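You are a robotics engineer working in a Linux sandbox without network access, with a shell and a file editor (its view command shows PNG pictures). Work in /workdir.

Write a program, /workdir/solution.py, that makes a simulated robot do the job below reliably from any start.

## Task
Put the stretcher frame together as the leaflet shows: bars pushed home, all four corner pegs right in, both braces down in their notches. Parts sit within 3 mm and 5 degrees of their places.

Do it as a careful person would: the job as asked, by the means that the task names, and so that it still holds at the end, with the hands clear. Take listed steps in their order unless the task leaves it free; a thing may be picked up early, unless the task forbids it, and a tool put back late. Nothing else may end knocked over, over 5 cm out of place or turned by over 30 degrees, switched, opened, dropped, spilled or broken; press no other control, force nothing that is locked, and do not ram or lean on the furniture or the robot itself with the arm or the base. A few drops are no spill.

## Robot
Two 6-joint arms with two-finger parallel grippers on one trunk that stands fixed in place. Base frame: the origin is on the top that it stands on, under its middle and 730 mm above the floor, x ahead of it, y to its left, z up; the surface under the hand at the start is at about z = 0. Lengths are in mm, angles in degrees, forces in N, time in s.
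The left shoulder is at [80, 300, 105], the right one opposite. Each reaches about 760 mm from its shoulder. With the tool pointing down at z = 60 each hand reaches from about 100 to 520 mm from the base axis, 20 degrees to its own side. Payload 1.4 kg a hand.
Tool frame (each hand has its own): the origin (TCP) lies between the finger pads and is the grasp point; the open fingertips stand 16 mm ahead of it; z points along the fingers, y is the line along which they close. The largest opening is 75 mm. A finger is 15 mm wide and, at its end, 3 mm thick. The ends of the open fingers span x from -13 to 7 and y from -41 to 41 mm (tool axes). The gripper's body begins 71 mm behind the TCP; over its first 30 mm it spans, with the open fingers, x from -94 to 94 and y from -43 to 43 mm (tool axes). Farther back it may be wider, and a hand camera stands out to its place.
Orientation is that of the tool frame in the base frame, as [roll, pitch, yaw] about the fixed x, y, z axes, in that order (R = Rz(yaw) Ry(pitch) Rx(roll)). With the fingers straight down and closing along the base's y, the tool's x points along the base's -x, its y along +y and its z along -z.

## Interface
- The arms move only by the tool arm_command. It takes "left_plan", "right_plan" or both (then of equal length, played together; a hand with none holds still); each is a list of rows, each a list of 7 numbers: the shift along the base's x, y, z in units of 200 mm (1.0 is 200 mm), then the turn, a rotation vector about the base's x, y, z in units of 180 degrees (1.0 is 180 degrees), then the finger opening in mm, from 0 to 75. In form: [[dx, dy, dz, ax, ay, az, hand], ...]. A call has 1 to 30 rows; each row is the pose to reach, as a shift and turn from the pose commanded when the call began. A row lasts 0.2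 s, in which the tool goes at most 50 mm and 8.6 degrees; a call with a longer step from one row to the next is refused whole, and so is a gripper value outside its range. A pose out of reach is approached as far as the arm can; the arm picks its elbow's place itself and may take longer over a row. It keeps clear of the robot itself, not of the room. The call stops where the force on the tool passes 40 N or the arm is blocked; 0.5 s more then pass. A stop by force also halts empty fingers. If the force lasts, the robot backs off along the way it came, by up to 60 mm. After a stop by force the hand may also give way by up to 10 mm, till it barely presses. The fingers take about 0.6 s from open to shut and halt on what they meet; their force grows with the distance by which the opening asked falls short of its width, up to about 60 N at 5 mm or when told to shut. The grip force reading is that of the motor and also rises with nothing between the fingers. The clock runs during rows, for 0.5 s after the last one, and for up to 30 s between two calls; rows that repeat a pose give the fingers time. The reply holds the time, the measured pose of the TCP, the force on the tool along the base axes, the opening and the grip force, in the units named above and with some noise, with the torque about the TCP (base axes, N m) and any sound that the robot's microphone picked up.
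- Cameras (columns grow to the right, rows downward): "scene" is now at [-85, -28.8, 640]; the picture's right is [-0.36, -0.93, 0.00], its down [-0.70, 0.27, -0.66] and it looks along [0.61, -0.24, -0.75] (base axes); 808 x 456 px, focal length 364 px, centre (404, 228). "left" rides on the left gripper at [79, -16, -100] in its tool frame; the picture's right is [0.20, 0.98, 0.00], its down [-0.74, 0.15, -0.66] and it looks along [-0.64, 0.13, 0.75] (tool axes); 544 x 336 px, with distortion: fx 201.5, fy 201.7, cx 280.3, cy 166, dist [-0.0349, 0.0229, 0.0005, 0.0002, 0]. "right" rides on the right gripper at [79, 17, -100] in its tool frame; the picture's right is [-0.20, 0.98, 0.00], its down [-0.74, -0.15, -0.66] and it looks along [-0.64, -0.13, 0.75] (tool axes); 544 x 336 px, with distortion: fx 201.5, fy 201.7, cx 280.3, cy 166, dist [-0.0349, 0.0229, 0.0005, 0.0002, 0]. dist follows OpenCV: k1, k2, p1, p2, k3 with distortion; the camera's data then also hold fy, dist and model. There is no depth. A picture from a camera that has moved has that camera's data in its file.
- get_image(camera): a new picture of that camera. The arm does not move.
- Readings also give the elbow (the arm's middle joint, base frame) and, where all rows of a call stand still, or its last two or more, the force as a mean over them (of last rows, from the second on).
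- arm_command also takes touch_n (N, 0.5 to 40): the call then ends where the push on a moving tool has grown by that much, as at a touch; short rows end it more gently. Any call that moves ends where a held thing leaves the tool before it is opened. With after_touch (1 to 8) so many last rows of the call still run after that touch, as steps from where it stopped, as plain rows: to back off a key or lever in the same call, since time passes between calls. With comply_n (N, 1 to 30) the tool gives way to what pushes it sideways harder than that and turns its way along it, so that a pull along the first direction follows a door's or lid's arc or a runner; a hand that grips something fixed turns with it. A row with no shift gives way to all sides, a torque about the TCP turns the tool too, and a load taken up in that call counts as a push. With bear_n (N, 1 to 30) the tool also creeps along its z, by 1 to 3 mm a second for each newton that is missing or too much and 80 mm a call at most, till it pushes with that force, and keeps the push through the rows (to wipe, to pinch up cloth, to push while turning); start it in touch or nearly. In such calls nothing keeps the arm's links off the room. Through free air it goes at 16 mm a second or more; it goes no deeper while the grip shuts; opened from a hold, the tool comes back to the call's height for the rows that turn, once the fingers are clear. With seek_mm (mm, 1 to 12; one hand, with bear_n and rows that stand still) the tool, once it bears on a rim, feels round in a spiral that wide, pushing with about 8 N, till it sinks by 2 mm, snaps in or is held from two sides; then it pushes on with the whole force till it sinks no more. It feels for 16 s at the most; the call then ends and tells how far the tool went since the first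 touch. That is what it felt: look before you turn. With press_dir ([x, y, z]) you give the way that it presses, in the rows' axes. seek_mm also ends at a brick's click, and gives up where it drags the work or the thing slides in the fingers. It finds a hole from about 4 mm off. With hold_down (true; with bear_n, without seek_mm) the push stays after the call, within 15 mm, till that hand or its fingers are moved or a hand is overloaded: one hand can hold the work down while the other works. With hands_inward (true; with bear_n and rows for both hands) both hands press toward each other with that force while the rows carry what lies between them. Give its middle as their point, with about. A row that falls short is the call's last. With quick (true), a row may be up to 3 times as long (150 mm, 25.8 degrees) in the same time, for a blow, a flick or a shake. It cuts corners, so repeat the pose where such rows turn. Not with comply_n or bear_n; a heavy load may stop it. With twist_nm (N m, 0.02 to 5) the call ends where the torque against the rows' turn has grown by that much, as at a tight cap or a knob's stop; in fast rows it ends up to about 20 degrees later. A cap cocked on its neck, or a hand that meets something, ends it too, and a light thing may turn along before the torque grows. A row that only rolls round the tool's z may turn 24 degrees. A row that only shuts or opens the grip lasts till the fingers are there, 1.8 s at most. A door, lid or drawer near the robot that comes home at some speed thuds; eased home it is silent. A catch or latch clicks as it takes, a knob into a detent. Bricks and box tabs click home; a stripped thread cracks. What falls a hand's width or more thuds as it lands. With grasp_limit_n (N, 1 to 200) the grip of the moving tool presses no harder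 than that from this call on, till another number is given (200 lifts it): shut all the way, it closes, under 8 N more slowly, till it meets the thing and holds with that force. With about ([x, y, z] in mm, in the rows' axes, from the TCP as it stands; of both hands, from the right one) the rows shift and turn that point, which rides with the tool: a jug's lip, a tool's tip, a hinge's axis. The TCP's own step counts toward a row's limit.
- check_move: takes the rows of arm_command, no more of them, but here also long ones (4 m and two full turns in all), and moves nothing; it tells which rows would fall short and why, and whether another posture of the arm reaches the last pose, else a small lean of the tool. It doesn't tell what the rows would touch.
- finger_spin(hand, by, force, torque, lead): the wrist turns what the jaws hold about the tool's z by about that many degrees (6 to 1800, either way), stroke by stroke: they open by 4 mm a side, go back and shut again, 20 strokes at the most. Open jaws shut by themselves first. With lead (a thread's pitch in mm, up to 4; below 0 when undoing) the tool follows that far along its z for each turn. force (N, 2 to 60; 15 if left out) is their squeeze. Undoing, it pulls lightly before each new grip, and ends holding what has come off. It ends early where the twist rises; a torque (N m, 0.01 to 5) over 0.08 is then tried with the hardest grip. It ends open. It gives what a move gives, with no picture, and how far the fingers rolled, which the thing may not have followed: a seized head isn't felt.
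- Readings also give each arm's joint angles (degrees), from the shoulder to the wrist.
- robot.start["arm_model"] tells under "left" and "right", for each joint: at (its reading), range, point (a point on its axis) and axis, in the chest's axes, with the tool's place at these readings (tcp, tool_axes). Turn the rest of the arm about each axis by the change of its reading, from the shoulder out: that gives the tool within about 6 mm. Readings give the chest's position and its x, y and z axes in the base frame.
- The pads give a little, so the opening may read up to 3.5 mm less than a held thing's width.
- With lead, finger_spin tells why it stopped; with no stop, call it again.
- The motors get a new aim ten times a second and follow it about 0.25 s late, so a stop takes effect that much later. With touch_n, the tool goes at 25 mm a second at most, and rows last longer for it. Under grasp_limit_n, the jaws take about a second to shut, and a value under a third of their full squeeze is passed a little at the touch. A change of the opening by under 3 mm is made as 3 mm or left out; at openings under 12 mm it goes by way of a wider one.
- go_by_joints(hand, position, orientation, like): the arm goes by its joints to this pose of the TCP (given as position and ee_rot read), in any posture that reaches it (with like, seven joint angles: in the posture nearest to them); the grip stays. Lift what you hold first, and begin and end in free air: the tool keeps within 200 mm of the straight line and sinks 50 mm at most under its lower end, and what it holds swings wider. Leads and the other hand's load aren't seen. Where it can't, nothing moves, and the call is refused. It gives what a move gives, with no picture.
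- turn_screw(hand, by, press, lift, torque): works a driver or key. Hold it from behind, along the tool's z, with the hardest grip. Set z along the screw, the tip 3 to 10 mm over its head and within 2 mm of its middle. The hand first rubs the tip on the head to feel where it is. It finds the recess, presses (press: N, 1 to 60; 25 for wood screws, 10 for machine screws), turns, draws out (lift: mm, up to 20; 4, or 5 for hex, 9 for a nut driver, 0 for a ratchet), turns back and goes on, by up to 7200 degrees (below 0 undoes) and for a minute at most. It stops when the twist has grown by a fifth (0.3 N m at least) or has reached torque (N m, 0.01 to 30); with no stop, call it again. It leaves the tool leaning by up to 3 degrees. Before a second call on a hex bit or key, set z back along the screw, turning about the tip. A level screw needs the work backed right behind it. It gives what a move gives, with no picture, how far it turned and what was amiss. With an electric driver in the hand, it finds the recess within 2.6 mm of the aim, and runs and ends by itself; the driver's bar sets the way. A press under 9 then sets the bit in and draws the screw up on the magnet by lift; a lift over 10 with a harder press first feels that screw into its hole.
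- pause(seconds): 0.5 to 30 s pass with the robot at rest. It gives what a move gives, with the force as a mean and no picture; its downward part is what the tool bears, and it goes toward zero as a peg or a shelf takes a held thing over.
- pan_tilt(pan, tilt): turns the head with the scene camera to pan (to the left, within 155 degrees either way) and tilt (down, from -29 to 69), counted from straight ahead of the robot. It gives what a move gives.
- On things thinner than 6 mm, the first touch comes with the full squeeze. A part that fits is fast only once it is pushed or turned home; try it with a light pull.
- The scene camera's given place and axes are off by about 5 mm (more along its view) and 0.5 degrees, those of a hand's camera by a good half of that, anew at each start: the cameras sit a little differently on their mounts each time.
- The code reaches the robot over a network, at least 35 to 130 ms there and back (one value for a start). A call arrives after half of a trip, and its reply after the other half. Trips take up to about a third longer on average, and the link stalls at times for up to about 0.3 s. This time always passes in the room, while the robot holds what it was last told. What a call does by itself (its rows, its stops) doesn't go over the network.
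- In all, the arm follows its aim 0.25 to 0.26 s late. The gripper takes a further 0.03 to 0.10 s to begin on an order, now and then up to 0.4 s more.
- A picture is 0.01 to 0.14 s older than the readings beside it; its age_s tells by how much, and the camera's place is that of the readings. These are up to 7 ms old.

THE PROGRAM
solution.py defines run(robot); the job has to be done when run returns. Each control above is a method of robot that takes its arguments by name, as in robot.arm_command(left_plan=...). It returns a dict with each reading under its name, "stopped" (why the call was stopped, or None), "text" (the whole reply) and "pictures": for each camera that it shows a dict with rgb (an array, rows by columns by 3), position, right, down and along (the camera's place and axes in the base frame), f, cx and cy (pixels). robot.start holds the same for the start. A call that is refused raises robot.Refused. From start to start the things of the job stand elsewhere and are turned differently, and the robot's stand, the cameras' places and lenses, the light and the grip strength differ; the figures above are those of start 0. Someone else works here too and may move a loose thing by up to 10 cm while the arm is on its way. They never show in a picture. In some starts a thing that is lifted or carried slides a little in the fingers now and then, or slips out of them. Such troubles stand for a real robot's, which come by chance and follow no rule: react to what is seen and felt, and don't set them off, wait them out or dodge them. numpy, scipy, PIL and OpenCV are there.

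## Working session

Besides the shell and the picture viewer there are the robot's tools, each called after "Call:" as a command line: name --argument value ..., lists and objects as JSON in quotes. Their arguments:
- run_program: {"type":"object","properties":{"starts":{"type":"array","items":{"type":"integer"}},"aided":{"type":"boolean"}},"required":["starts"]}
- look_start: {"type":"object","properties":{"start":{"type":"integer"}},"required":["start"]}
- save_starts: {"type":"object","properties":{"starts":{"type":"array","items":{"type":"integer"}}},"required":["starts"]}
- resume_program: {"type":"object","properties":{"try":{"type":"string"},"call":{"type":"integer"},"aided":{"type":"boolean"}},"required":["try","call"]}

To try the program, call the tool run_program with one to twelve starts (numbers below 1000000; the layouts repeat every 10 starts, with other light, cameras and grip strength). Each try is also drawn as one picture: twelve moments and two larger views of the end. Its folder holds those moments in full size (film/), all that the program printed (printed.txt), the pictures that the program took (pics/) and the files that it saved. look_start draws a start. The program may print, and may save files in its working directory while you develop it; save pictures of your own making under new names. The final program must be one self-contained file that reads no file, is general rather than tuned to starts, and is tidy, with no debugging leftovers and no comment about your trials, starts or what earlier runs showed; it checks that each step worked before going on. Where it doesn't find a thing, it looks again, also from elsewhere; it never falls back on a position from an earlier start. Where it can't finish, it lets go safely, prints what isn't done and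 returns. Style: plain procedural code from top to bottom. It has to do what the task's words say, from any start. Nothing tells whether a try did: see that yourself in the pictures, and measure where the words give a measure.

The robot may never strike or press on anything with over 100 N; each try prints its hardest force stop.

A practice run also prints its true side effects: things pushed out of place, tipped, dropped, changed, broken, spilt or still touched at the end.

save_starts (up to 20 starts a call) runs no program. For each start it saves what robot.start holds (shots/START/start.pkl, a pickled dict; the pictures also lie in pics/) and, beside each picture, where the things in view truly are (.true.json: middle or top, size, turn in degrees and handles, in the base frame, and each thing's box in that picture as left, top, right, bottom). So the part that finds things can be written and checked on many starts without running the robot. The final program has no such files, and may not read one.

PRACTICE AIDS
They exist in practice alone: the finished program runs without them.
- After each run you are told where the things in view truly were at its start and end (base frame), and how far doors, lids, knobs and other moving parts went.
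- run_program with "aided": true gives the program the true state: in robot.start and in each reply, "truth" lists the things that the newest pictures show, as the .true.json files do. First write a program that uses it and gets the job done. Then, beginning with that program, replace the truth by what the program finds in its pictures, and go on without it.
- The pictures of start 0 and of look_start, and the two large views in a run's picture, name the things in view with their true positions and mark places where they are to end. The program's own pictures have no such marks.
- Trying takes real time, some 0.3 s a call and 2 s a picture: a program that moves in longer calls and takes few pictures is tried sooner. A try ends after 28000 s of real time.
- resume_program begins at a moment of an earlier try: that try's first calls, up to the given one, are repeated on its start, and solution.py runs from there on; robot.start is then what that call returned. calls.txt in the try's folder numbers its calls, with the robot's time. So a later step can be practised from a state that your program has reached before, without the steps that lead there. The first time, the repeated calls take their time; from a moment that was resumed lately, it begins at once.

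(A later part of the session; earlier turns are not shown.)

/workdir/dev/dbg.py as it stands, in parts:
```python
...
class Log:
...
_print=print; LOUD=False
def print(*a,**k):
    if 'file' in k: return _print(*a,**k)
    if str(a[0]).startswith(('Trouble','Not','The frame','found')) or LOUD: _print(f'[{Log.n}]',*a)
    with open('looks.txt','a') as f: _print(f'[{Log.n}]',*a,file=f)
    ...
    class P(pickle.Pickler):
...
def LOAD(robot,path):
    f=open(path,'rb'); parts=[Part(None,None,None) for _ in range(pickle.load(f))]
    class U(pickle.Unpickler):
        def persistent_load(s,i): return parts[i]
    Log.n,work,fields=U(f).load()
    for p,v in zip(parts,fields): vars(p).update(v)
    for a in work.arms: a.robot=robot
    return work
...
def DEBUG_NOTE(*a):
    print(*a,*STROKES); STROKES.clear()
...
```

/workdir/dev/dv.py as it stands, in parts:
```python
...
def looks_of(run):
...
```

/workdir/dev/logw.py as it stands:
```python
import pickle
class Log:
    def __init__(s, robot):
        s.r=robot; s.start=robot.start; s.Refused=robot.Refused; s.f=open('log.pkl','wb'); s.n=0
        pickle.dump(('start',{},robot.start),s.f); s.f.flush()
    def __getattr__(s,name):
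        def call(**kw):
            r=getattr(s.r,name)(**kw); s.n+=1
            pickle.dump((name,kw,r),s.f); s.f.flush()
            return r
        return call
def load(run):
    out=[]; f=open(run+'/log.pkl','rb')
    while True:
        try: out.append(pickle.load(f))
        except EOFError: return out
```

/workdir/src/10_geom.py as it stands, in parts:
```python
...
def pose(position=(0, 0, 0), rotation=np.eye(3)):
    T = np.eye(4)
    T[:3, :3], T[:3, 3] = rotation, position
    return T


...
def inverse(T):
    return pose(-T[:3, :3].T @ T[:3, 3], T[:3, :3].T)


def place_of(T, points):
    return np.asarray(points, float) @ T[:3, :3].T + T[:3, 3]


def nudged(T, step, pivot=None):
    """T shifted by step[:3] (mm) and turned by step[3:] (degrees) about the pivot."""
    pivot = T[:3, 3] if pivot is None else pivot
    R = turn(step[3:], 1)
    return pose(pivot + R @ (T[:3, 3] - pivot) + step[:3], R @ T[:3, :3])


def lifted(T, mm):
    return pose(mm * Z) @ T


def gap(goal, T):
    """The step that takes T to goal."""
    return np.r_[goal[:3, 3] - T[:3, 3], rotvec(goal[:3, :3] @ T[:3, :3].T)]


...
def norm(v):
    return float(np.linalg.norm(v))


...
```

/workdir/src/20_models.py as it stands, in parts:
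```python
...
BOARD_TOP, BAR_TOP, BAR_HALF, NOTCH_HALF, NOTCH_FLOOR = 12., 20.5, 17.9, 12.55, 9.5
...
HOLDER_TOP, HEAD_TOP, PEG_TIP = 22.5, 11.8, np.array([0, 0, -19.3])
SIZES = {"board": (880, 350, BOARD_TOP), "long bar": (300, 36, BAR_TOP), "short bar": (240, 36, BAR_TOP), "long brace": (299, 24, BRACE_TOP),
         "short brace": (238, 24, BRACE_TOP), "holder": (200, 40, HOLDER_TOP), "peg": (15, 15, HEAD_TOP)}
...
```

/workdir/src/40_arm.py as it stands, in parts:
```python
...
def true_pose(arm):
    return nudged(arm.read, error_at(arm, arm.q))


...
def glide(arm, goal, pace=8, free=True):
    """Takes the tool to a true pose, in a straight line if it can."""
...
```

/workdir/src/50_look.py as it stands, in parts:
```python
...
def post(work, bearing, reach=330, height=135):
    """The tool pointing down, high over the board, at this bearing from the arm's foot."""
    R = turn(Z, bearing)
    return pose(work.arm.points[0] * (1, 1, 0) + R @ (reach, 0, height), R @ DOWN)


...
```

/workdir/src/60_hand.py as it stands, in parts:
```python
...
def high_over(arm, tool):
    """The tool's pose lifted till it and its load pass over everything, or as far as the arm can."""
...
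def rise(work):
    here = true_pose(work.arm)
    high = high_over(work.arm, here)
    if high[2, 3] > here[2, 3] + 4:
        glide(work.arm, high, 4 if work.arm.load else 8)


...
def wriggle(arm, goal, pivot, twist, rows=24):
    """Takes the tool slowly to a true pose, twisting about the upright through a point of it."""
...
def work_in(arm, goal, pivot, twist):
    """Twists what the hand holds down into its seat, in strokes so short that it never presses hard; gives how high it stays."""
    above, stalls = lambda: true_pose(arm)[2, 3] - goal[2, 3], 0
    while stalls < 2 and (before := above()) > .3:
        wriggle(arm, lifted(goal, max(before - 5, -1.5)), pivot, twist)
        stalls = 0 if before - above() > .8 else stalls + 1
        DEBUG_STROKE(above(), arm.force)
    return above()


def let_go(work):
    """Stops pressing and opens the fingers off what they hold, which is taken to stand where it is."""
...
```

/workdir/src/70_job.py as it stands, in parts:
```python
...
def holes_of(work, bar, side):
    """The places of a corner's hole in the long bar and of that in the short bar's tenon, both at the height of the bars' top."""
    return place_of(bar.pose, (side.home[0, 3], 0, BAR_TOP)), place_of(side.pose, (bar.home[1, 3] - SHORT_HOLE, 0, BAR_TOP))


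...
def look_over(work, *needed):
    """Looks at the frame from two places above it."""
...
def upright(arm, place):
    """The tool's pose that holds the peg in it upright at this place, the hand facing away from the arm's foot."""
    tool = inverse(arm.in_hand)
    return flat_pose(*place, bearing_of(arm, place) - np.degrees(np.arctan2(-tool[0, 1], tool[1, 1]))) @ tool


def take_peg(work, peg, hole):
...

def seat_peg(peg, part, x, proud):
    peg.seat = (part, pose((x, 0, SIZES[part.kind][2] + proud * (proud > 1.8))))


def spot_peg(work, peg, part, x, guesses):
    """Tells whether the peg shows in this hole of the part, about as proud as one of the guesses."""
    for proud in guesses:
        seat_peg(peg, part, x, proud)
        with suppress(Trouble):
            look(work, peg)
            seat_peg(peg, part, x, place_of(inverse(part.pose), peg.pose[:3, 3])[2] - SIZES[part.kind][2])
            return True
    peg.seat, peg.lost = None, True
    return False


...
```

View /workdir/tmp/m.png

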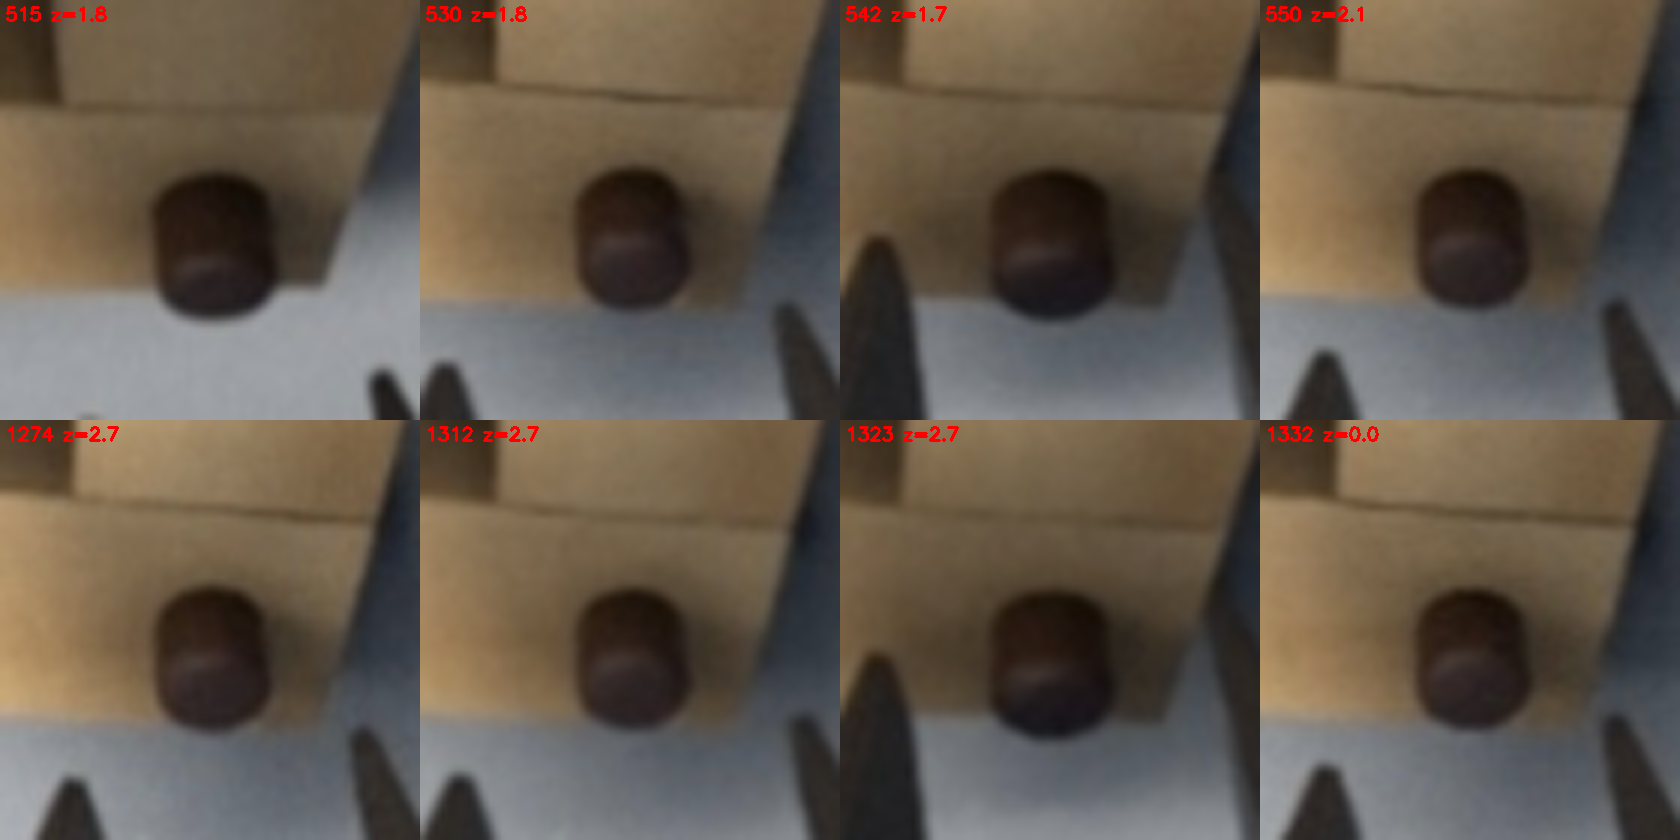

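```bash
cd /workdir && cat > dev/t35.py <<'EOF'
import sys,re; sys.path.insert(0,'/workdir/dev')
from dv import *
def proud(cam,peg,bar):
    b=inverse(bar); eye,head=place_of(b,[cam[:3,3],place_of(peg,(0,0,HEAD_TOP/2))])
    x=np.sign(head[0])*132
    ray=head-eye; t=((np.array([x,0])-eye[:2])@ray[:2])/(ray[:2]@ray[:2]); p=eye+t*ray
    return p[2]-BAR_TOP-HEAD_TOP/2, norm(p[:2]-(x,0)), np.degrees(np.arctan2(-ray[2],norm(ray[:2])))
A=[];B=[]
for run in sorted(glob.glob(sys.argv[1])):
    D=looks_of(run); was=None; out=[]
    for n in sorted(D):
        r=D[n]; P={p['name']:p for p in r[3]}; held=[p['name'] for p in r[3] if p['held']]
        for k,p in P.items():
            if p['kind']!='peg' or p['held'] or p['seen']<15 or p['share']<.8: continue
            for b in 'AB':
                if b in P and abs(place_of(inverse(P[b]['pose']),p['pose'][:3,3])[1])<6 and P[b]['seen']>30:
                    e=proud(r[2],p['pose'],P[b]['pose'])
                    if k==was: A.append(e); out.append('%.1f/%.0f'%(e[0],e[2]))
                    else: B.append(e)
        was=held[0] if held else None
    print(run,*out)
A=np.array(A);B=np.array(B); print(A.mean(0),A.std(0),A.max(0))
for lo in range(20,90,10):
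    m=(B[:,2]>lo)&(B[:,2]<lo+10)
    if m.any(): print(lo,m.sum(),B[m].mean(0),B[m].std(0),B[m].max(0))
EOF
python3 dev/t35.py 'runs/0[23][51]_start[4-7]*'
```

```text
runs/025_start45
runs/025_start49 0.5/47 0.1/48 -0.2/39 -0.0/34
runs/025_start50 0.2/47 0.5/48 0.0/42 0.3/35
runs/025_start51 0.2/49 0.3/46 -0.1/43 -0.1/37
runs/025_start53 -0.0/50 0.4/51 -0.2/42 0.1/35
runs/025_start54 0.5/47 0.4/48 0.2/43 0.2/35
runs/025_start55 0.3/49 0.1/43 0.3/35 0.3/27
runs/025_start56 0.4/51 0.4/47 -0.1/43 0.4/35
runs/025_start57 0.1/49 0.4/48 -0.3/42 0.0/33
runs/025_start58 0.2/49 0.5/43 -0.1/35 0.0/29
runs/025_start59 -0.1/48 0.5/49 -0.2/40 0.1/35
runs/025_start65 0.2/49 0.5/44 0.2/35 0.2/30
runs/031_start45 0.2/48 0.5/40 -0.1/33 0.1/24
runs/031_start60 0.3/48 -0.0/47 -0.1/39 0.1/34
runs/031_start61 0.5/48 -0.3/49 -0.2/43 0.1/38
runs/031_start62 0.3/46 0.4/46 -0.2/44 0.1/36
runs/031_start63 0.3/48 0.3/48 -0.2/44 0.2/37
runs/031_start64 0.0/47 0.2/46 0.0/41 0.3/33
runs/031_start66 0.3/48 0.1/48 -0.2/41 -0.1/36
runs/031_start67 0.2/46 0.3/48 0.2/41 0.2/33
runs/031_start68 0.1/46 0.1/41 0.0/33 -0.0/27
runs/031_start69 0.1/48 0.1/49 -0.3/42 -0.2/35
runs/031_start70 0.2/50 0.3/50 0.0/41 0.2/34
runs/031_start75 0.4/47 0.3/39 0.1/34 0.4/46 0.3/46 0.3/46 0.4/46 0.2/46 0.5/47 0.4/47 0.3/47 0.4/46 0.3/47 0.1/47
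[ 0.16  0.18 42.5 ] [0.21 0.13 6.32] [ 0.55  0.54 51.07]
20 411 [ 1.35  1.56 25.84] [10.89 12.4   3.25] [104.24 161.28  29.98]
30 538 [ 0.23  0.31 34.18] [0.33 0.2  2.79] [ 1.34  1.89 39.96]
40 526 [ 0.23  0.24 43.44] [0.32 0.18 2.69] [ 1.39  0.83 49.79]
50 242 [-0.03  0.29 57.79] [0.49 0.2  2.53] [ 1.04  0.91 59.99]
60 319 [ 0.51  0.16 65.51] [0.44 0.11 2.92] [ 1.48  0.52 69.91]
70 12 [-1.01  0.54 72.95] [0.9  0.24 0.83] [ 1.47  0.77 73.77]
```

```bash
cd /workdir && python3 - <<'EOF'
p='src/70_job.py'; s=open(p).read()
s=s.replace('''def seat_peg(peg, part, x, proud):
    peg.seat = (part, pose((x, 0, SIZES[part.kind][2] + proud * (proud > 1.8))))
''','''def seat_peg(peg, part, x, proud):
    peg.seat = (part, pose((x, 0, SIZES[part.kind][2] + proud * (proud > 1.5))))


def proudness(arm, peg, part, x):
    """How far the peg's head stands off the part, by where the line of sight through it passes the hole's axis."""
    eye, head = place_of(inverse(part.pose), [(true_pose(arm) @ arm.mount)[:3, 3], place_of(peg.pose, HEAD_TOP / 2 * Z)])
    ray = head - eye
    return eye[2] + ray[2] * ((x, 0) - eye[:2]) @ ray[:2] / norm(ray[:2]) ** 2 - SIZES[part.kind][2] - HEAD_TOP / 2
''')
s=s.replace('''            seat_peg(peg, part, x, place_of(inverse(part.pose), peg.pose[:3, 3])[2] - SIZES[part.kind][2])
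''','''            DEBUG_NOTE("proud", round(proudness(work.arm, peg, part, x), 1), peg.seen)
            seat_peg(peg, part, x, proudness(work.arm, peg, part, x))
''')
open(p,'w').write(s)
p='src/60_hand.py'; s=open(p).read()
s=s.replace('''        wriggle(arm, lifted(goal, max(before - 5, -1.5)), pivot, twist)
''','''        wriggle(arm, lifted(goal, max(before - 5, -1.5) - 5 * stalls * (before < 7)), pivot, twist)
''')
open(p,'w').write(s)
EOF
grep -h STEP runs/031_start64/looks.txt runs/031_start68/looks.txt
cat > dev/e13.py <<'EOF'

CK='__CK__'
LOUD=False
def run(robot):
    robot=Log(robot); work=LOAD(robot,CK); arm=work.arm
    look_over(work)
    for k,(share,corner) in enumerate(((.1,0),(.35,1),(.6,2),(.9,3))):
        peg=work.pegs[k]; hole=holes_of(work,*work.corners[corner])[0]
        take_peg(work,peg,hole)
        rise(work)
        here=true_pose(arm); goal=high_over(arm,upright(arm,hole-PEG_TIP))
        glide(arm,nudged(here,share*gap(goal,here)),25)
        _print('drop at',(true_pose(arm)@arm.in_hand)[:3,3],Log.n)
        let_go(work); peg.lost=True
        for t in (1,5):
            robot.pause(seconds=t)
            glide(arm,post(work,-42),25)
            t=robot.get_image(camera='scene')['truth']; t=t['things'] if isinstance(t,dict) else t
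            _print('  ',[(x['centre'],x['yaw'],x['tilt'],x['foot_top_z']) for x in t if x['name']=='corner peg'])
    _print([x for x in t if x['name']=='corner peg'][0])
EOF
./mkr e13 031_start64 181
```

```text
[14] STEP a short bar isn't home
[81] STEP a short bar isn't home
[125] STEP the second long bar isn't home
[181] STEP a corner peg isn't in
[211] STEP a corner peg isn't in
[269] STEP a corner peg isn't in
[329] STEP a corner peg isn't in
[364] STEP the short brace isn't down
[401] STEP the long brace isn't down
[14] STEP the first long bar isn't laid out
[46] STEP a short bar isn't home
[134] STEP a short bar isn't home
[227] STEP the second long bar isn't home
[328] STEP a corner peg isn't in
[381] STEP a corner peg isn't in
[417] STEP a corner peg isn't in
[460] STEP a corner peg isn't in
[509] STEP the short brace isn't down
[548] STEP the long brace isn't down
```

Call:
resume_program --try "031_start64" --call 181 --aided true

```text
start 64: the program ran to its end; ended at 435 s after 95 calls; force stops 0; side effects: none; picture: runs/032_start64/film.png
truly, at the start (base frame, mm): long stretcher bar middle [250.0, -305.0, 23.0], turned 90.0 degrees; long stretcher bar middle [375.0, -680.0, 23.0], turned -179.0 degrees; short stretcher bar middle [385.0, -530.0, 23.0], turned 88.0 degrees; short stretcher bar middle [365.0, -80.0, 23.0], turned 92.0 degrees; short cross brace middle [375.0, -605.0, 18.0], turned 180.0 degrees; long cross brace middle [375.0, -5.0, 18.0], turned 180.0 degrees; corner peg middle [460.0, 80.0, 32.0], turned 90.0 degrees; corner peg middle [410.0, 80.0, 32.0], turned 90.0 degrees; corner peg middle [360.0, 80.0, 32.0], turned 90.0 degrees; corner peg middle [310.0, 80.0, 32.0], turned 90.0 degrees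; work board middle [375.0, -305.0, 6.0], turned 90.0 degrees; peg holder middle [385.0, 80.0, 24.0], turned 90.0 degrees
truly, at the end (base frame, mm): long stretcher bar middle [250.0, -305.0, 23.0], turned 90.0 degrees; long stretcher bar middle [454.0, -305.0, 23.0], turned 90.0 degrees; short stretcher bar middle [352.0, -437.0, 23.0], turned 90.0 degrees; short stretcher bar middle [352.0, -172.0, 23.0], turned 90.0 degrees; short cross brace middle [375.0, -605.0, 18.0], turned 180.0 degrees; long cross brace middle [375.0, -5.0, 18.0], turned 180.0 degrees; corner peg middle [448.0, 35.0, 20.0], turned -30.0 degrees; corner peg middle [351.0, -100.0, 28.0], turned 61.0 degrees; corner peg middle [416.0, -73.0, 28.0], turned 70.0 degrees; corner peg middle [439.0, -384.0, 49.0], turned 22.0 degrees; peg holder middle [387.0, 82.0, 24.0], turned 90.0 degrees; work board middle [375.0, -305.0, 6.0], turned 90.0 degrees; leaflet middle [23.0, -642.0, 133.0], turned 96.0 degrees
drop at [437.6  51.6  85.3] 198
   [([448.0, 35.0, 20.0], -30.0, 92, [9.0, 30.0]), ([411.0, 81.0, 32.0], 90.0, 0, [16.0, 47.0]), ([361.0, 81.0, 32.0], 90.0, 0, [16.0, 47.0]), ([311.0, 80.0, 32.0], 90.0, 0, [16.0, 47.0])]
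   [([448.0, 35.0, 20.0], -30.0, 92, [9.0, 30.0]), ([411.0, 81.0, 32.0], 90.0, 0, [16.0, 47.0]), ([361.0, 81.0, 32.0], 90.0, 0, [16.0, 47.0]), ([311.0, 80.0, 32.0], 90.0, 0, [16.0, 47.0])]
drop at [ 353.4 -105.9   78.1] 223
   [([448.0, 35.0, 20.0], -30.0, 92, [9.0, 30.0]), ([351.0, -100.0, 28.0], 61.0, 0, [12.0, 43.0]), ([361.0, 81.0, 32.0], 91.0, 0, [16.0, 47.0]), ([311.0, 80.0, 32.0], 91.0, 0, [16.0, 47.0])]
   [([448.0, 35.0, 20.0], -30.0, 92, [9.0, 30.0]), ([351.0, -100.0, 28.0], 61.0, 0, [12.0, 43.0]), ([361.0, 81.0, 32.0], 91.0, 0, [16.0, 47.0]), ([311.0, 80.0, 32.0], 91.0, 0, [16.0, 47.0])]
drop at [417.5 -78.8  75.6] 246
   [([448.0, 35.0, 20.0], -30.0, 92, [9.0, 30.0]), ([351.0, -100.0, 28.0], 61.0, 0, [12.0, 43.0]), ([416.0, -73.0, 28.0], 70.0, 0, [12.0, 43.0]), ([311.0, 81.0, 32.0], 90.0, 0, [16.0, 47.0])]
   [([448.0, 35.0, 20.0], -30.0, 92, [9.0, 30.0]), ([351.0, -100.0, 28.0], 61.0, 0, [12.0, 43.0]), ([416.0, -73.0, 28.0], 70.0, 0, [12.0, 43.0]), ([311.0, 81.0, 32.0], 90.0, 0, [16.0, 47.0])]
drop at [ 439.  -392.6   79.8] 268
   [([448.0, 35.0, 20.0], -30.0, 92, [9.0, 30.0]), ([351.0, -100.0, 28.0], 61.0, 0, [12.0, 43.0]), ([416.0, -73.0, 28.0], 70.0, 0, [12.0, 43.0]), ([439.0, -384.0, 49.0], 22.0, 0, [33.0, 64.0])]
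   [([448.0, 35.0, 20.0], -30.0, 92, [9.0, 30.0]), ([351.0, -100.0, 28.0], 61.0, 0, [12.0, 43.0]), ([416.0, -73.0, 28.0], 70.0, 0, [12.0, 43.0]), ([439.0, -384.0, 49.0], 22.0, 0, [33.0, 64.0])]
{'name': 'corner peg', 'centre': [448.0, 35.0, 20.0], 'size': [15.0, 15.0, 31.0], 'yaw': -30.0, 'tilt': 92, 'foot_top_z': [9.0, 30.0]}
```

```bash
cd /workdir && ls && wc -l src/*.py && cat mk mkr && ls dev && cat dev/e4.py dev/e5.py dev/e13.py
```

```text
bak
dev
mk
mkr
pics
runs
shots
solution.py
src
start0
tmp
   71 src/10_geom.py
   81 src/20_models.py
  237 src/30_vision.py
   52 src/35_fingers.py
  261 src/40_arm.py
  106 src/45_search.py
  132 src/50_look.py
  250 src/60_hand.py
  445 src/70_job.py
  138 src/80_run.py
 1773 total
#!/bin/bash
cd /workdir; cat src/[0-9]*.py dev/dbg.py dev/$1.py > solution.py; python3 -m py_compile solution.py; rm -rf __pycache__
#!/bin/bash
# mkr driver run call
cd /workdir; cat src/[0-9]*.py dev/dbg.py dev/$1.py | sed "s#__CK__#/workdir/runs/$2/ck_$3.pkl#" > solution.py; python3 -m py_compile solution.py; rm -rf __pycache__
crop.py
dbg.py
dv.py
e1.py
e10.py
e11.py
e12.py
e13.py
e2.py
e3.py
e4.py
e5.py
e6.py
e7.py
e8.py
e9.py
grid.py
kin.py
logw.py
mont.py
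replay.py
t1.py
t10.py
t11.py
t12.py
t13.py
t14.py
t15.py
t16.py
t17.py
t18.py
t19.py
t2.py
t20.py
t21.py
t22.py
t23.py
t24.py
t25.py
t26.py
t27.py
t28.py
t29.py
t3.py
t30.py
t31.py
t32.py
t33.py
t34.py
t35.py
t4.py
t5.py
t6.py
t7.py
t7a.py
t8.py
t9.py
x1.py
x2.py
x3.py
zoom.py

_run=run
class Capped(Log):
    def __getattr__(s,name):
        call=Log.__getattr__(s,name)
        def c(**kw):
            r=call(**kw)
            if r.get('time',0)>2300: raise SystemExit('time cap')
            return r
        return c
def run(robot):
    robot=Capped(robot); _run(robot); robot.get_image(camera='scene')

CK='__CK__'
LOUD=True
def run(robot):
    robot=Log(robot); work=LOAD(robot,CK)
    assemble(work, mishaps=1)
    print('left',[s[0] for s in steps_left(work)]); robot.get_image(camera='scene')

CK='__CK__'
LOUD=False
def run(robot):
    robot=Log(robot); work=LOAD(robot,CK); arm=work.arm
    look_over(work)
    for k,(share,corner) in enumerate(((.1,0),(.35,1),(.6,2),(.9,3))):
        peg=work.pegs[k]; hole=holes_of(work,*work.corners[corner])[0]
        take_peg(work,peg,hole)
        rise(work)
        here=true_pose(arm); goal=high_over(arm,upright(arm,hole-PEG_TIP))
        glide(arm,nudged(here,share*gap(goal,here)),25)
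        _print('drop at',(true_pose(arm)@arm.in_hand)[:3,3],Log.n)
        let_go(work); peg.lost=True
        for t in (1,5):
            robot.pause(seconds=t)
            glide(arm,post(work,-42),25)
            t=robot.get_image(camera='scene')['truth']; t=t['things'] if isinstance(t,dict) else t
            _print('  ',[(x['centre'],x['yaw'],x['tilt'],x['foot_top_z']) for x in t if x['name']=='corner peg'])
    _print([x for x in t if x['name']=='corner peg'][0])
```

```bash
cd /workdir && cat src/10_geom.py src/20_models.py src/30_vision.py
```

```text
from contextlib import suppress
from dataclasses import dataclass, replace
from types import SimpleNamespace

import cv2
import numpy as np
from scipy.spatial.transform import Rotation

X, Y, Z = np.eye(3)


# ---------------------------------------------------------------- poses

def pose(position=(0, 0, 0), rotation=np.eye(3)):
    T = np.eye(4)
    T[:3, :3], T[:3, 3] = rotation, position
    return T


def turn(axis, degrees):
    return cv2.Rodrigues(np.radians(degrees) * np.asarray(axis, float))[0]


def rotvec(R):
    """The rotation vector of R, in degrees."""
    return np.degrees(Rotation.from_matrix(R).as_rotvec())


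def inverse(T):
    return pose(-T[:3, :3].T @ T[:3, 3], T[:3, :3].T)


def place_of(T, points):
    return np.asarray(points, float) @ T[:3, :3].T + T[:3, 3]


def nudged(T, step, pivot=None):
    """T shifted by step[:3] (mm) and turned by step[3:] (degrees) about the pivot."""
    pivot = T[:3, 3] if pivot is None else pivot
    R = turn(step[3:], 1)
    return pose(pivot + R @ (T[:3, 3] - pivot) + step[:3], R @ T[:3, :3])


def lifted(T, mm):
    return pose(mm * Z) @ T


def gap(goal, T):
    """The step that takes T to goal."""
    return np.r_[goal[:3, 3] - T[:3, 3], rotvec(goal[:3, :3] @ T[:3, :3].T)]


def yaw_of(T):
    return np.degrees(np.arctan2(T[1, 0], T[0, 0]))


def wrap(angle, period=360):
    return (angle + period / 2) % period - period / 2


def flat_pose(x, y, z, yaw):
    return pose((x, y, z), turn(Z, yaw))


def norm(v):
    return float(np.linalg.norm(v))


def unit(v):
    return v / np.linalg.norm(v, axis=-1, keepdims=True)



# ---------------------------------------------------------------- the parts' shapes
# A part's own frame: x along it, z up from its underside (a peg's: from under its head).

BOARD_TOP, BAR_TOP, BAR_HALF, NOTCH_HALF, NOTCH_FLOOR = 12., 20.5, 17.9, 12.55, 9.5
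LONG_HOLE, SHORT_HOLE = 132., 102.
BRACE_TOP, BRACE_HALF, BRACE_SEAT, LAP_HALF, LAP_FLOOR = 10.3, 11.9, 10., 12.6, 4.9
HOLDER_TOP, HEAD_TOP, PEG_TIP = 22.5, 11.8, np.array([0, 0, -19.3])
SIZES = {"board": (880, 350, BOARD_TOP), "long bar": (300, 36, BAR_TOP), "short bar": (240, 36, BAR_TOP), "long brace": (299, 24, BRACE_TOP),
         "short brace": (238, 24, BRACE_TOP), "holder": (200, 40, HOLDER_TOP), "peg": (15, 15, HEAD_TOP)}

# Rough colours, as [log brightness, log red/blue, log green/red].
WOOD, BRACE, GREY = np.array([.15, .45, -.16]), np.array([-.05, .68, -.29]), np.array([0., 0, 0])
GREEN, BROWN, TABLE = np.array([-.85, -.2, .35]), np.array([-1.15, .46, -.29]), np.array([-.1, .66, -.23])
SHADE = np.array([-.65, .05, -.02])


def segment(a, b, spacing=1.0):
    """Points along an edge, as rows of [place, step to the next, number]."""
    a, b = np.array(a, float), np.array(b, float)
    n = max(1, round(norm(b - a) / spacing) - 1)
    t = np.arange(1, n + 1)[:, None] / (n + 1)
    return np.c_[a + t * (b - a), np.tile((b - a) / (n + 1), (n, 1)), np.arange(n) - n // 2]


def circle(x, z, radius, n=32):
    a = np.arange(n) * 2 * np.pi / n
    c, s, zero = radius * np.cos(a), radius * np.sin(a), np.zeros(n)
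    return np.c_[x + c, s, z + zero, -s * 2 * np.pi / n, c * 2 * np.pi / n, zero, np.arange(n) * 2]


def extruded(half_outline, half_width, spacing=1.0):
    """The edges of a part whose side view is this outline and its mirror image."""
    outline = list(half_outline) + [(-x, z) for x, z in reversed(half_outline)]
    edges = []
    for (x0, z0), (x1, z1) in zip(outline, outline[1:] + outline[:1]):
        edges.append(segment((x0, -half_width, z0), (x0, half_width, z0), spacing))
        edges += [segment((x0, y, z0), (x1, y, z1), spacing) for y in (-half_width, half_width)]
    return edges


def shape(colour, side, edges, slabs=(), holes=(), rods=(), slot=None):
    """slabs: (x0, x1, half width, z0, z1), mirrored in x, as is the shaded slot; holes: (x, z, radius); rods: (radius, z0, z1)."""
    boxes = np.array([[(a, -y, z0), (b, y, z1)] for x0, x1, y, z0, z1 in slabs
                      for a, b in (((x0, x1), (-x1, -x0)) if x0 else ((-x1, x1),))])
    edges = edges + [circle(*hole) for hole in holes] + [circle(0, z, r) for r, z0, z1 in rods for z in (z0, z1)]
    return SimpleNamespace(colour=colour, side=side, edges=np.vstack(edges), boxes=boxes, holes=holes, rods=rods, slot=slot)


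def long_bar_shape(end=150, slot=114, low=7.1, high=14):
    outline = [(end, 0), (end, low), (slot, low), (slot, high), (end, high), (end, BAR_TOP), (NOTCH_HALF, BAR_TOP), (NOTCH_HALF, NOTCH_FLOOR)]
    slabs = [(0, end, BAR_HALF, 0, low), (0, slot, BAR_HALF, low, NOTCH_FLOOR), (NOTCH_HALF, slot, BAR_HALF, NOTCH_FLOOR, high),
             (NOTCH_HALF, end, BAR_HALF, high, BAR_TOP)]
    return shape(WOOD, WOOD + SHADE, extruded(outline, BAR_HALF), slabs, [(x, BAR_TOP, 4.05) for x in (-LONG_HOLE, LONG_HOLE)],
                 slot=(slot - .1, end - .01, BAR_HALF - .01, low - .01, high + .01))


def short_bar_shape(shoulder=84, taper=115.8, tip=119.8, low=6.9, high=13.5, half=17.8):
    edges = extruded([(shoulder, 0), (shoulder, BAR_TOP), (NOTCH_HALF, BAR_TOP), (NOTCH_HALF, NOTCH_FLOOR)], BAR_HALF)
    for s in (-1, 1):
        edges += [segment((s * tip, 3 - half, z), (s * tip, half - 3, z)) for z in (low + 1.5, high - 1.4)]
        for z in (low, high):
            edges.append(segment((s * shoulder, -half, z), (s * shoulder, half, z)))
            edges += [segment((s * shoulder, y, z), (s * taper, y, z)) for y in (-half, half)]
    slabs = [(0, shoulder, BAR_HALF, 0, NOTCH_FLOOR), (NOTCH_HALF, shoulder, BAR_HALF, NOTCH_FLOOR, BAR_TOP),
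             (shoulder, taper, half, low, high), (shoulder, tip, half - 3, low + 1.5, high - 1.4)]
    return shape(WOOD, WOOD + SHADE, edges, slabs, [(x, high, 3.8) for x in (-SHORT_HOLE, SHORT_HOLE)])


SHAPES = {
    "board": shape(GREY, TABLE + SHADE, extruded([(440, 0), (440, BOARD_TOP)], 175, 2), [(0, 440, 175, 0, BOARD_TOP)]),
    "long bar": long_bar_shape(),
    "short bar": short_bar_shape(),
    "short brace": shape(BRACE, BRACE + SHADE, extruded([(119.2, 0), (119.2, BRACE_TOP), (LAP_HALF, BRACE_TOP), (LAP_HALF, LAP_FLOOR)], BRACE_HALF),
                         [(0, 119.2, BRACE_HALF, 0, LAP_FLOOR), (LAP_HALF, 119.2, BRACE_HALF, LAP_FLOOR, BRACE_TOP)]),
    "long brace": shape(BRACE, BRACE + SHADE, extruded([(LAP_HALF, LAP_FLOOR), (LAP_HALF, 0), (149.5, 0), (149.5, BRACE_TOP)], BRACE_HALF),
                        [(LAP_HALF, 149.5, BRACE_HALF, 0, LAP_FLOOR), (0, 149.5, BRACE_HALF, LAP_FLOOR, BRACE_TOP)]),
    "holder": shape(GREEN, GREEN, extruded([(100.3, 0), (100.3, HOLDER_TOP)], 20), [(0, 100.3, 20, 0, HOLDER_TOP)]),
    "peg": shape(BROWN, BROWN, [], rods=[(7.3, .2, HEAD_TOP - .5), (3.5, -16.3, .2), (1.9, PEG_TIP[2], -16.3)]),
}

# ---------------------------------------------------------------- fitting the shapes to a picture

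COLOUR_SPREAD, DARK_SPREAD = np.array([.45, .1, .07]), np.array([.3, .35, .15])  # a dark thing's tint changes with the light on it
GAMMA = 1.5


def camera_pose(picture):
    axes = np.c_[picture["right"], picture["down"], picture["along"]]
    return pose(picture["position"], Rotation.from_matrix(axes).as_matrix())


def make_view(picture, camera):
    rgb = picture["rgb"].astype(np.float32)
    r, g, b = np.log(np.moveaxis(rgb, 2, 0) + 8)
    return SimpleNamespace(rgb=rgb, light=(rgb / 255) ** GAMMA, tone=np.dstack([(r + g + b) / 3, r - b, g - r]), camera=camera, hidden=np.zeros(r.shape, np.uint8),
                           f=np.array([picture["f"], picture.get("fy", picture["f"])]), centre=np.array([picture["cx"], picture["cy"]]),
                           dist=np.array(picture.get("dist", np.zeros(5)), float))


def project(view, points):
    """Pixels of points that are given in the camera's frame."""
    x, y = (points[:, :2] / np.maximum(points[:, 2:], 1)).T
    k1, k2, p1, p2, k3 = view.dist
    r2 = np.minimum(x * x + y * y, 6)
    k = 1 + r2 * (k1 + r2 * (k2 + r2 * k3))
    return view.centre + view.f * np.c_[x * k + 2 * p1 * x * y + p2 * (r2 + 2 * x * x), y * k + 2 * p2 * x * y + p1 * (r2 + 2 * y * y)]


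def pixels_of(view, points):
    return project(view, place_of(inverse(view.camera), points))


def in_sight(view, pixels, border=2):
    h, w = view.hidden.shape
    u, v = np.round(np.clip(pixels, -1e4, 1e4)).astype(int).T
    inside = (u >= border) & (u < w - border) & (v >= border) & (v < h - border)
    return inside & (view.hidden[v.clip(0, h - 1), u.clip(0, w - 1)] == 0)


def cast(parts, origin, rays):
    """How far each ray goes (in ray lengths), and the colour that it should meet there: none behind the board, the first of the parts."""
    depth = origin[2] / np.maximum(-rays[:, 2], 1e-6)
    ground = place_of(inverse(parts[0].pose), origin + depth[:, None] * rays)
    colour = np.where(((ground[:, 1] < -165) | (np.abs(ground[:, 0]) > 560))[:, None], np.nan, TABLE)
    for part in parts:
        form, back = SHAPES[part.kind], inverse(part.pose)
        o, d = place_of(back, origin), rays @ back[:3, :3].T + 1e-12
        up = part.pose[2, :3]
        for low, high in form.boxes:
            a, b = (low - o) / d, (high - o) / d
            enter = np.minimum(a, b)
            t = enter.max(1)
            hit = np.flatnonzero((t < np.maximum(a, b).min(1)) & (t > 0) & (t < depth))
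            depth[hit] = t[hit]
            colour[hit] = np.where(np.abs(up[enter[hit].argmax(1)])[:, None] > .7, form.colour, form.side)
            p = o + t[hit, None] * d[hit]
            for x, z, radius in form.holes:
                colour[hit[(np.hypot(p[:, 0] - x, p[:, 1]) < radius) & (np.abs(p[:, 2] - z) < .01)]] = form.colour + 2 * SHADE
            if form.slot:
                x0, x1, y, z0, z1 = form.slot
                colour[hit[((np.abs(p) > (x0, -1, z0)) & (np.abs(p) < (x1, y, z1))).all(1)]] = form.colour + 2 * SHADE
        for radius, z0, z1 in form.rods:
            a, b = (d[:, :2] ** 2).sum(1), d[:, :2] @ o[:2]
            root = np.sqrt(np.maximum(b * b - a * (o[:2] @ o[:2] - radius ** 2), 0))
            ends = (np.array([[z0], [z1]]) - o[2]) / d[:, 2]
            t = np.maximum((-b - root) / a, ends.min(0))
            hit = np.flatnonzero((t < np.minimum((-b + root) / a, ends.max(0))) & (t > 0) & (t < depth))
            depth[hit] = t[hit]
            colour[hit] = np.where((t == ends.min(0))[hit, None], form.colour, form.side)
    return depth, colour


def outline_of(part, eye):
    """A part's edge points in its own frame; a rod's flanks depend on where it is seen from."""
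    form = SHAPES[part.kind]
    flank = unit(np.cross(Z, place_of(inverse(part.pose), eye)) + 1e-9)
    return np.vstack([form.edges] + [segment(s * r * flank + z0 * Z, s * r * flank + z1 * Z)
                                     for r, z0, z1 in form.rods for s in (-1, 1)])


def thin_out(view, points, steps, numbers, spacing):
    """Of edge points in the camera's frame, those in sight about `spacing` pixels apart; with their pixels and normals."""
    pixels = project(view, points)
    along = project(view, points + steps) - pixels
    length = np.linalg.norm(along, axis=1) + 1e-6
    every = 2 ** np.round(np.log2(spacing / length)).clip(0, 6)
    keep = np.flatnonzero((points[:, 2] > 20) & (numbers % every == 0) & in_sight(view, pixels))
    return keep, pixels[keep], along[keep, ::-1] * (1, -1) / length[keep, None]


def edge_samples(view, parts, spacing, outlines_only, ignored):
    """The edge points that should show in the picture, and the change of colour to expect across each."""
    eye, back = view.camera[:3, 3], inverse(view.camera)
    rows = [outline_of(part, eye) for part in parts]
    owner = np.concatenate([np.full(len(r), i) for i, r in enumerate(rows)])
    points = np.vstack([place_of(back @ part.pose, r[:, :3]) for part, r in zip(parts, rows)])
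    steps = np.vstack([r[:, 3:6] @ (back @ part.pose)[:3, :3].T for part, r in zip(parts, rows)])
    rows = np.vstack(rows)
    keep, pixels, normals = thin_out(view, points, steps, rows[:, 6], spacing)
    points, owner, crosswise = points[keep], owner[keep], np.abs(unit(rows[keep, 3:6])[:, 0]) < .8
    across = np.c_[normals / view.f, np.zeros(len(keep))]
    rays = np.vstack([points / points[:, 2:] + k * across for k in (0, -.6, .6, -2.2, 2.2)])
    depth, colour = cast(parts, eye, rays @ view.camera[:3, :3].T)
    colour = colour.reshape(5, -1, 3)
    change = colour[4] - colour[3] if outlines_only else colour[2] - colour[1]
    tinted = np.linalg.norm((change / COLOUR_SPREAD)[:, 1:], axis=1) > 2.5
    lone = (colour[1] == colour[3]).all(1) & (colour[2] == colour[4]).all(1)
    usable = (depth[:len(keep)] > points[:, 2] - 1) & (np.linalg.norm((colour[2] - colour[1]) / COLOUR_SPREAD, axis=1) > .8)
    usable &= np.array([part not in ignored for part in parts])[owner] & (tinted | lone & (not outlines_only))
    usable &= ~(colour[3:, :, :2] > (-.2, .3)).all((0, 2))  # between two wooden tops, a gap's far side would be taken for the edge
    dark = np.array([part.kind == "peg" for part in parts])[owner[usable], None]
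    probe = change[usable] / np.where(dark, DARK_SPREAD, COLOUR_SPREAD * (1e3 if outlines_only else 1, 1, 1)) ** 2
    return SimpleNamespace(points=points[usable], owner=owner[usable], pixels=pixels[usable], normals=normals[usable], crosswise=crosswise[usable],
                           weight=np.where(lone, 1, .15)[usable], probe=probe / (probe * change[usable]).sum(1, keepdims=True))


def profiles(image, samples, offsets):
    """The picture's values along each sample's normal, smoothed along the edge."""
    line = samples.pixels[:, None] + offsets[None, :, None] * samples.normals[:, None]
    along = (samples.normals[:, ::-1] * (1, -1))[:, None]
    return sum(cv2.remap(image, (line + k * along).astype(np.float32), None, cv2.INTER_LINEAR, borderMode=cv2.BORDER_REPLICATE)
               for k in (-1, 0, 1)) / 3


def edge_candidates(view, samples, reach, count):
    """Up to `count` offsets (pixels) along each normal at which the expected edge may lie, and how well each matches."""
    step, rows = .5, np.arange(len(samples.pixels))[:, None]
    offsets = np.arange(-reach - 3, reach + 3.1, step)
    tone = np.einsum("nkc,nc->nk", profiles(view.tone, samples, offsets), samples.probe)
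    rise = tone[:, 6:] - tone[:, :-6]
    middle = offsets[3:-3]
    free = in_sight(view, (samples.pixels[:, None] + middle[None, :, None] * samples.normals[:, None]).reshape(-1, 2))
    peaks = np.where((rise >= np.roll(rise, 1, 1)) & (rise > np.roll(rise, -1, 1)) & free.reshape(rise.shape), rise, 0)[:, 3:-3]
    best = np.argsort(-peaks, axis=1)[:, :count]
    match = np.clip((peaks[rows, best] - .12) / .35, 0, 1)
    rgb = profiles(view.light, samples, offsets)
    slope = rgb[:, 2:] - rgb[:, :-2]
    at = best + 6
    way = rgb[rows, at + 4] - rgb[rows, at - 4]
    near = at[..., None] + np.arange(-4, 5)
    steep = np.einsum("nckd,ncd->nck", slope[rows[..., None], near - 1], way)
    steep = np.maximum(steep - .4 * steep[..., 2:-2].max(2, keepdims=True), 0) * np.hanning(13)[2:-2] + 1e-12
    return (steep * offsets[near]).sum(2) / steep.sum(2), match


def pixel_motion(view, samples, pivots):
    """How far each sample moves along its normal per mm and per degree of a motion about its pivot."""
    p, n = samples.points, samples.normals * view.f
    pull = np.c_[n, -(n * p[:, :2]).sum(1) / p[:, 2]] / p[:, 2:] @ view.camera[:3, :3].T
    return np.c_[pull, np.radians(np.cross(place_of(view.camera, p) - pivots, pull))]


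def settle(motion, offsets, match, weight, information, pull, step, widths, noise):
    """The step that draws the samples to their candidates, as the window about each narrows."""
    for width in widths:
        likeness = match * np.exp(-.5 * ((offsets - (motion @ step)[:, None]) / width) ** 2)
        total = likeness.sum(1) + 1e-9
        w = weight * total / (total + .25) / max(noise, width) ** 2
        normal = information + motion.T @ (motion * w[:, None])
        step = np.linalg.solve(normal, pull + motion.T @ (w * (likeness * offsets).sum(1) / total))
    return step, normal


def agreement(motion, offsets, match, steps, width):
    shifts = (steps @ motion.T).astype(np.float32)
    return (match * np.maximum(1 - ((offsets - shifts[..., None]) / (2 * width)) ** 2, 0)).max(-1)


def fit(view, parts, camera_spread, pivot, wide=True, ignored=()):
    """Moves the camera and the parts, each within its spread, till their edges lie on the picture's.

    A part with `held` set rides with the camera. Leaves in each part how many edge points were in sight and what share matched."""
    n, random = len(parts), np.random.default_rng(0)
    prior = np.zeros((6 * n + 6, 6 * n + 6))
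    for i, spread in enumerate([part.spread for part in parts] + [camera_spread]):
        prior[6 * i:6 * i + 6, 6 * i:6 * i + 6] = np.linalg.inv(spread)
    moved = np.zeros(6 * n + 6)
    normal = prior
    for part in parts:
        part.seen, part.share = 0, 0.
    for spacing, reach, widths in [(12, 36, (4, 3, 2, 2))][:wide] + [(7, 9, (4, 3, 2.5, 2, 1.5, 1)), (4, 3, (1.5, 1, .8, .6, .6))]:
        samples = edge_samples(view, parts, spacing, reach > 20, ignored)
        if len(samples.owner) < 10:
            break
        offsets, match = edge_candidates(view, samples, reach, 4 if reach > 20 else 2)
        motion = np.zeros((len(offsets), n + 1, 6))
        centres = np.array([part.pose[:3, 3] for part in parts])
        motion[np.arange(len(offsets)), samples.owner] = pixel_motion(view, samples, centres[samples.owner])
        loose = np.array([not part.held for part in parts])[samples.owner]
        motion[:, n] = -pixel_motion(view, samples, pivot) * loose[:, None]
        motion = motion.reshape(len(offsets), -1)
        starts = [np.zeros(6 * n + 6)]
        if reach > 20:
            tries = random.multivariate_normal(np.zeros(len(prior)), np.linalg.inv(prior), 600, method="cholesky")
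            tries *= random.uniform(.2, 1.2, (600, 1))
            starts += list(tries[np.argsort(-agreement(motion, offsets, match, tries, 4).sum(1))[:7]])
        results = [settle(motion, offsets, match, samples.weight if reach < 20 else 1, prior, -prior @ moved, s, widths, .7) for s in starts]
        step, normal = max(results, key=lambda r: agreement(motion, offsets, match, r[0], 1.5).sum() - .5 * r[0] @ prior @ r[0])
        moved += step
        for i, part in enumerate(parts):
            part.pose = nudged(part.pose, step[6 * i:6 * i + 6])
            if part.held:
                part.pose = nudged(part.pose, step[-6:], pivot)
        view.camera = nudged(view.camera, step[-6:], pivot)
        good = agreement(motion, offsets, match, step, .6) > .3
        for i, part in enumerate(parts):
            weight = samples.weight * (samples.owner == i)
            across = weight * samples.crosswise
            part.seen, part.share = weight.sum(), min(weight @ good / max(weight.sum(), 1), (across @ good + 4) / (across.sum() + 4) + .2)
        view.debug = (samples, offsets, match, motion, step, good)
    spread = np.linalg.inv(normal)
    for i, part in enumerate(parts):
        part.spread = spread[6 * i:6 * i + 6, 6 * i:6 * i + 6]
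    return spread[-6:, -6:]


def spread_of(*sigmas):
    return np.diag(np.square(np.maximum(sigmas, 1e-3)))


def lying(mm, degrees):
    return spread_of(mm, mm, 0, 0, 0, degrees)


@dataclass(eq=False)
class Part:
    kind: str
    pose: np.ndarray
    spread: np.ndarray
    home: np.ndarray = None  # its pose in the finished frame
    seat: tuple = None  # the part that it sits in, and its pose there
    held: bool = False
    lost: bool = False
    false_alarms: int = 0  # how often it seemed lost and was found in its old place
    seen: float = 0
    share: float = 0
```

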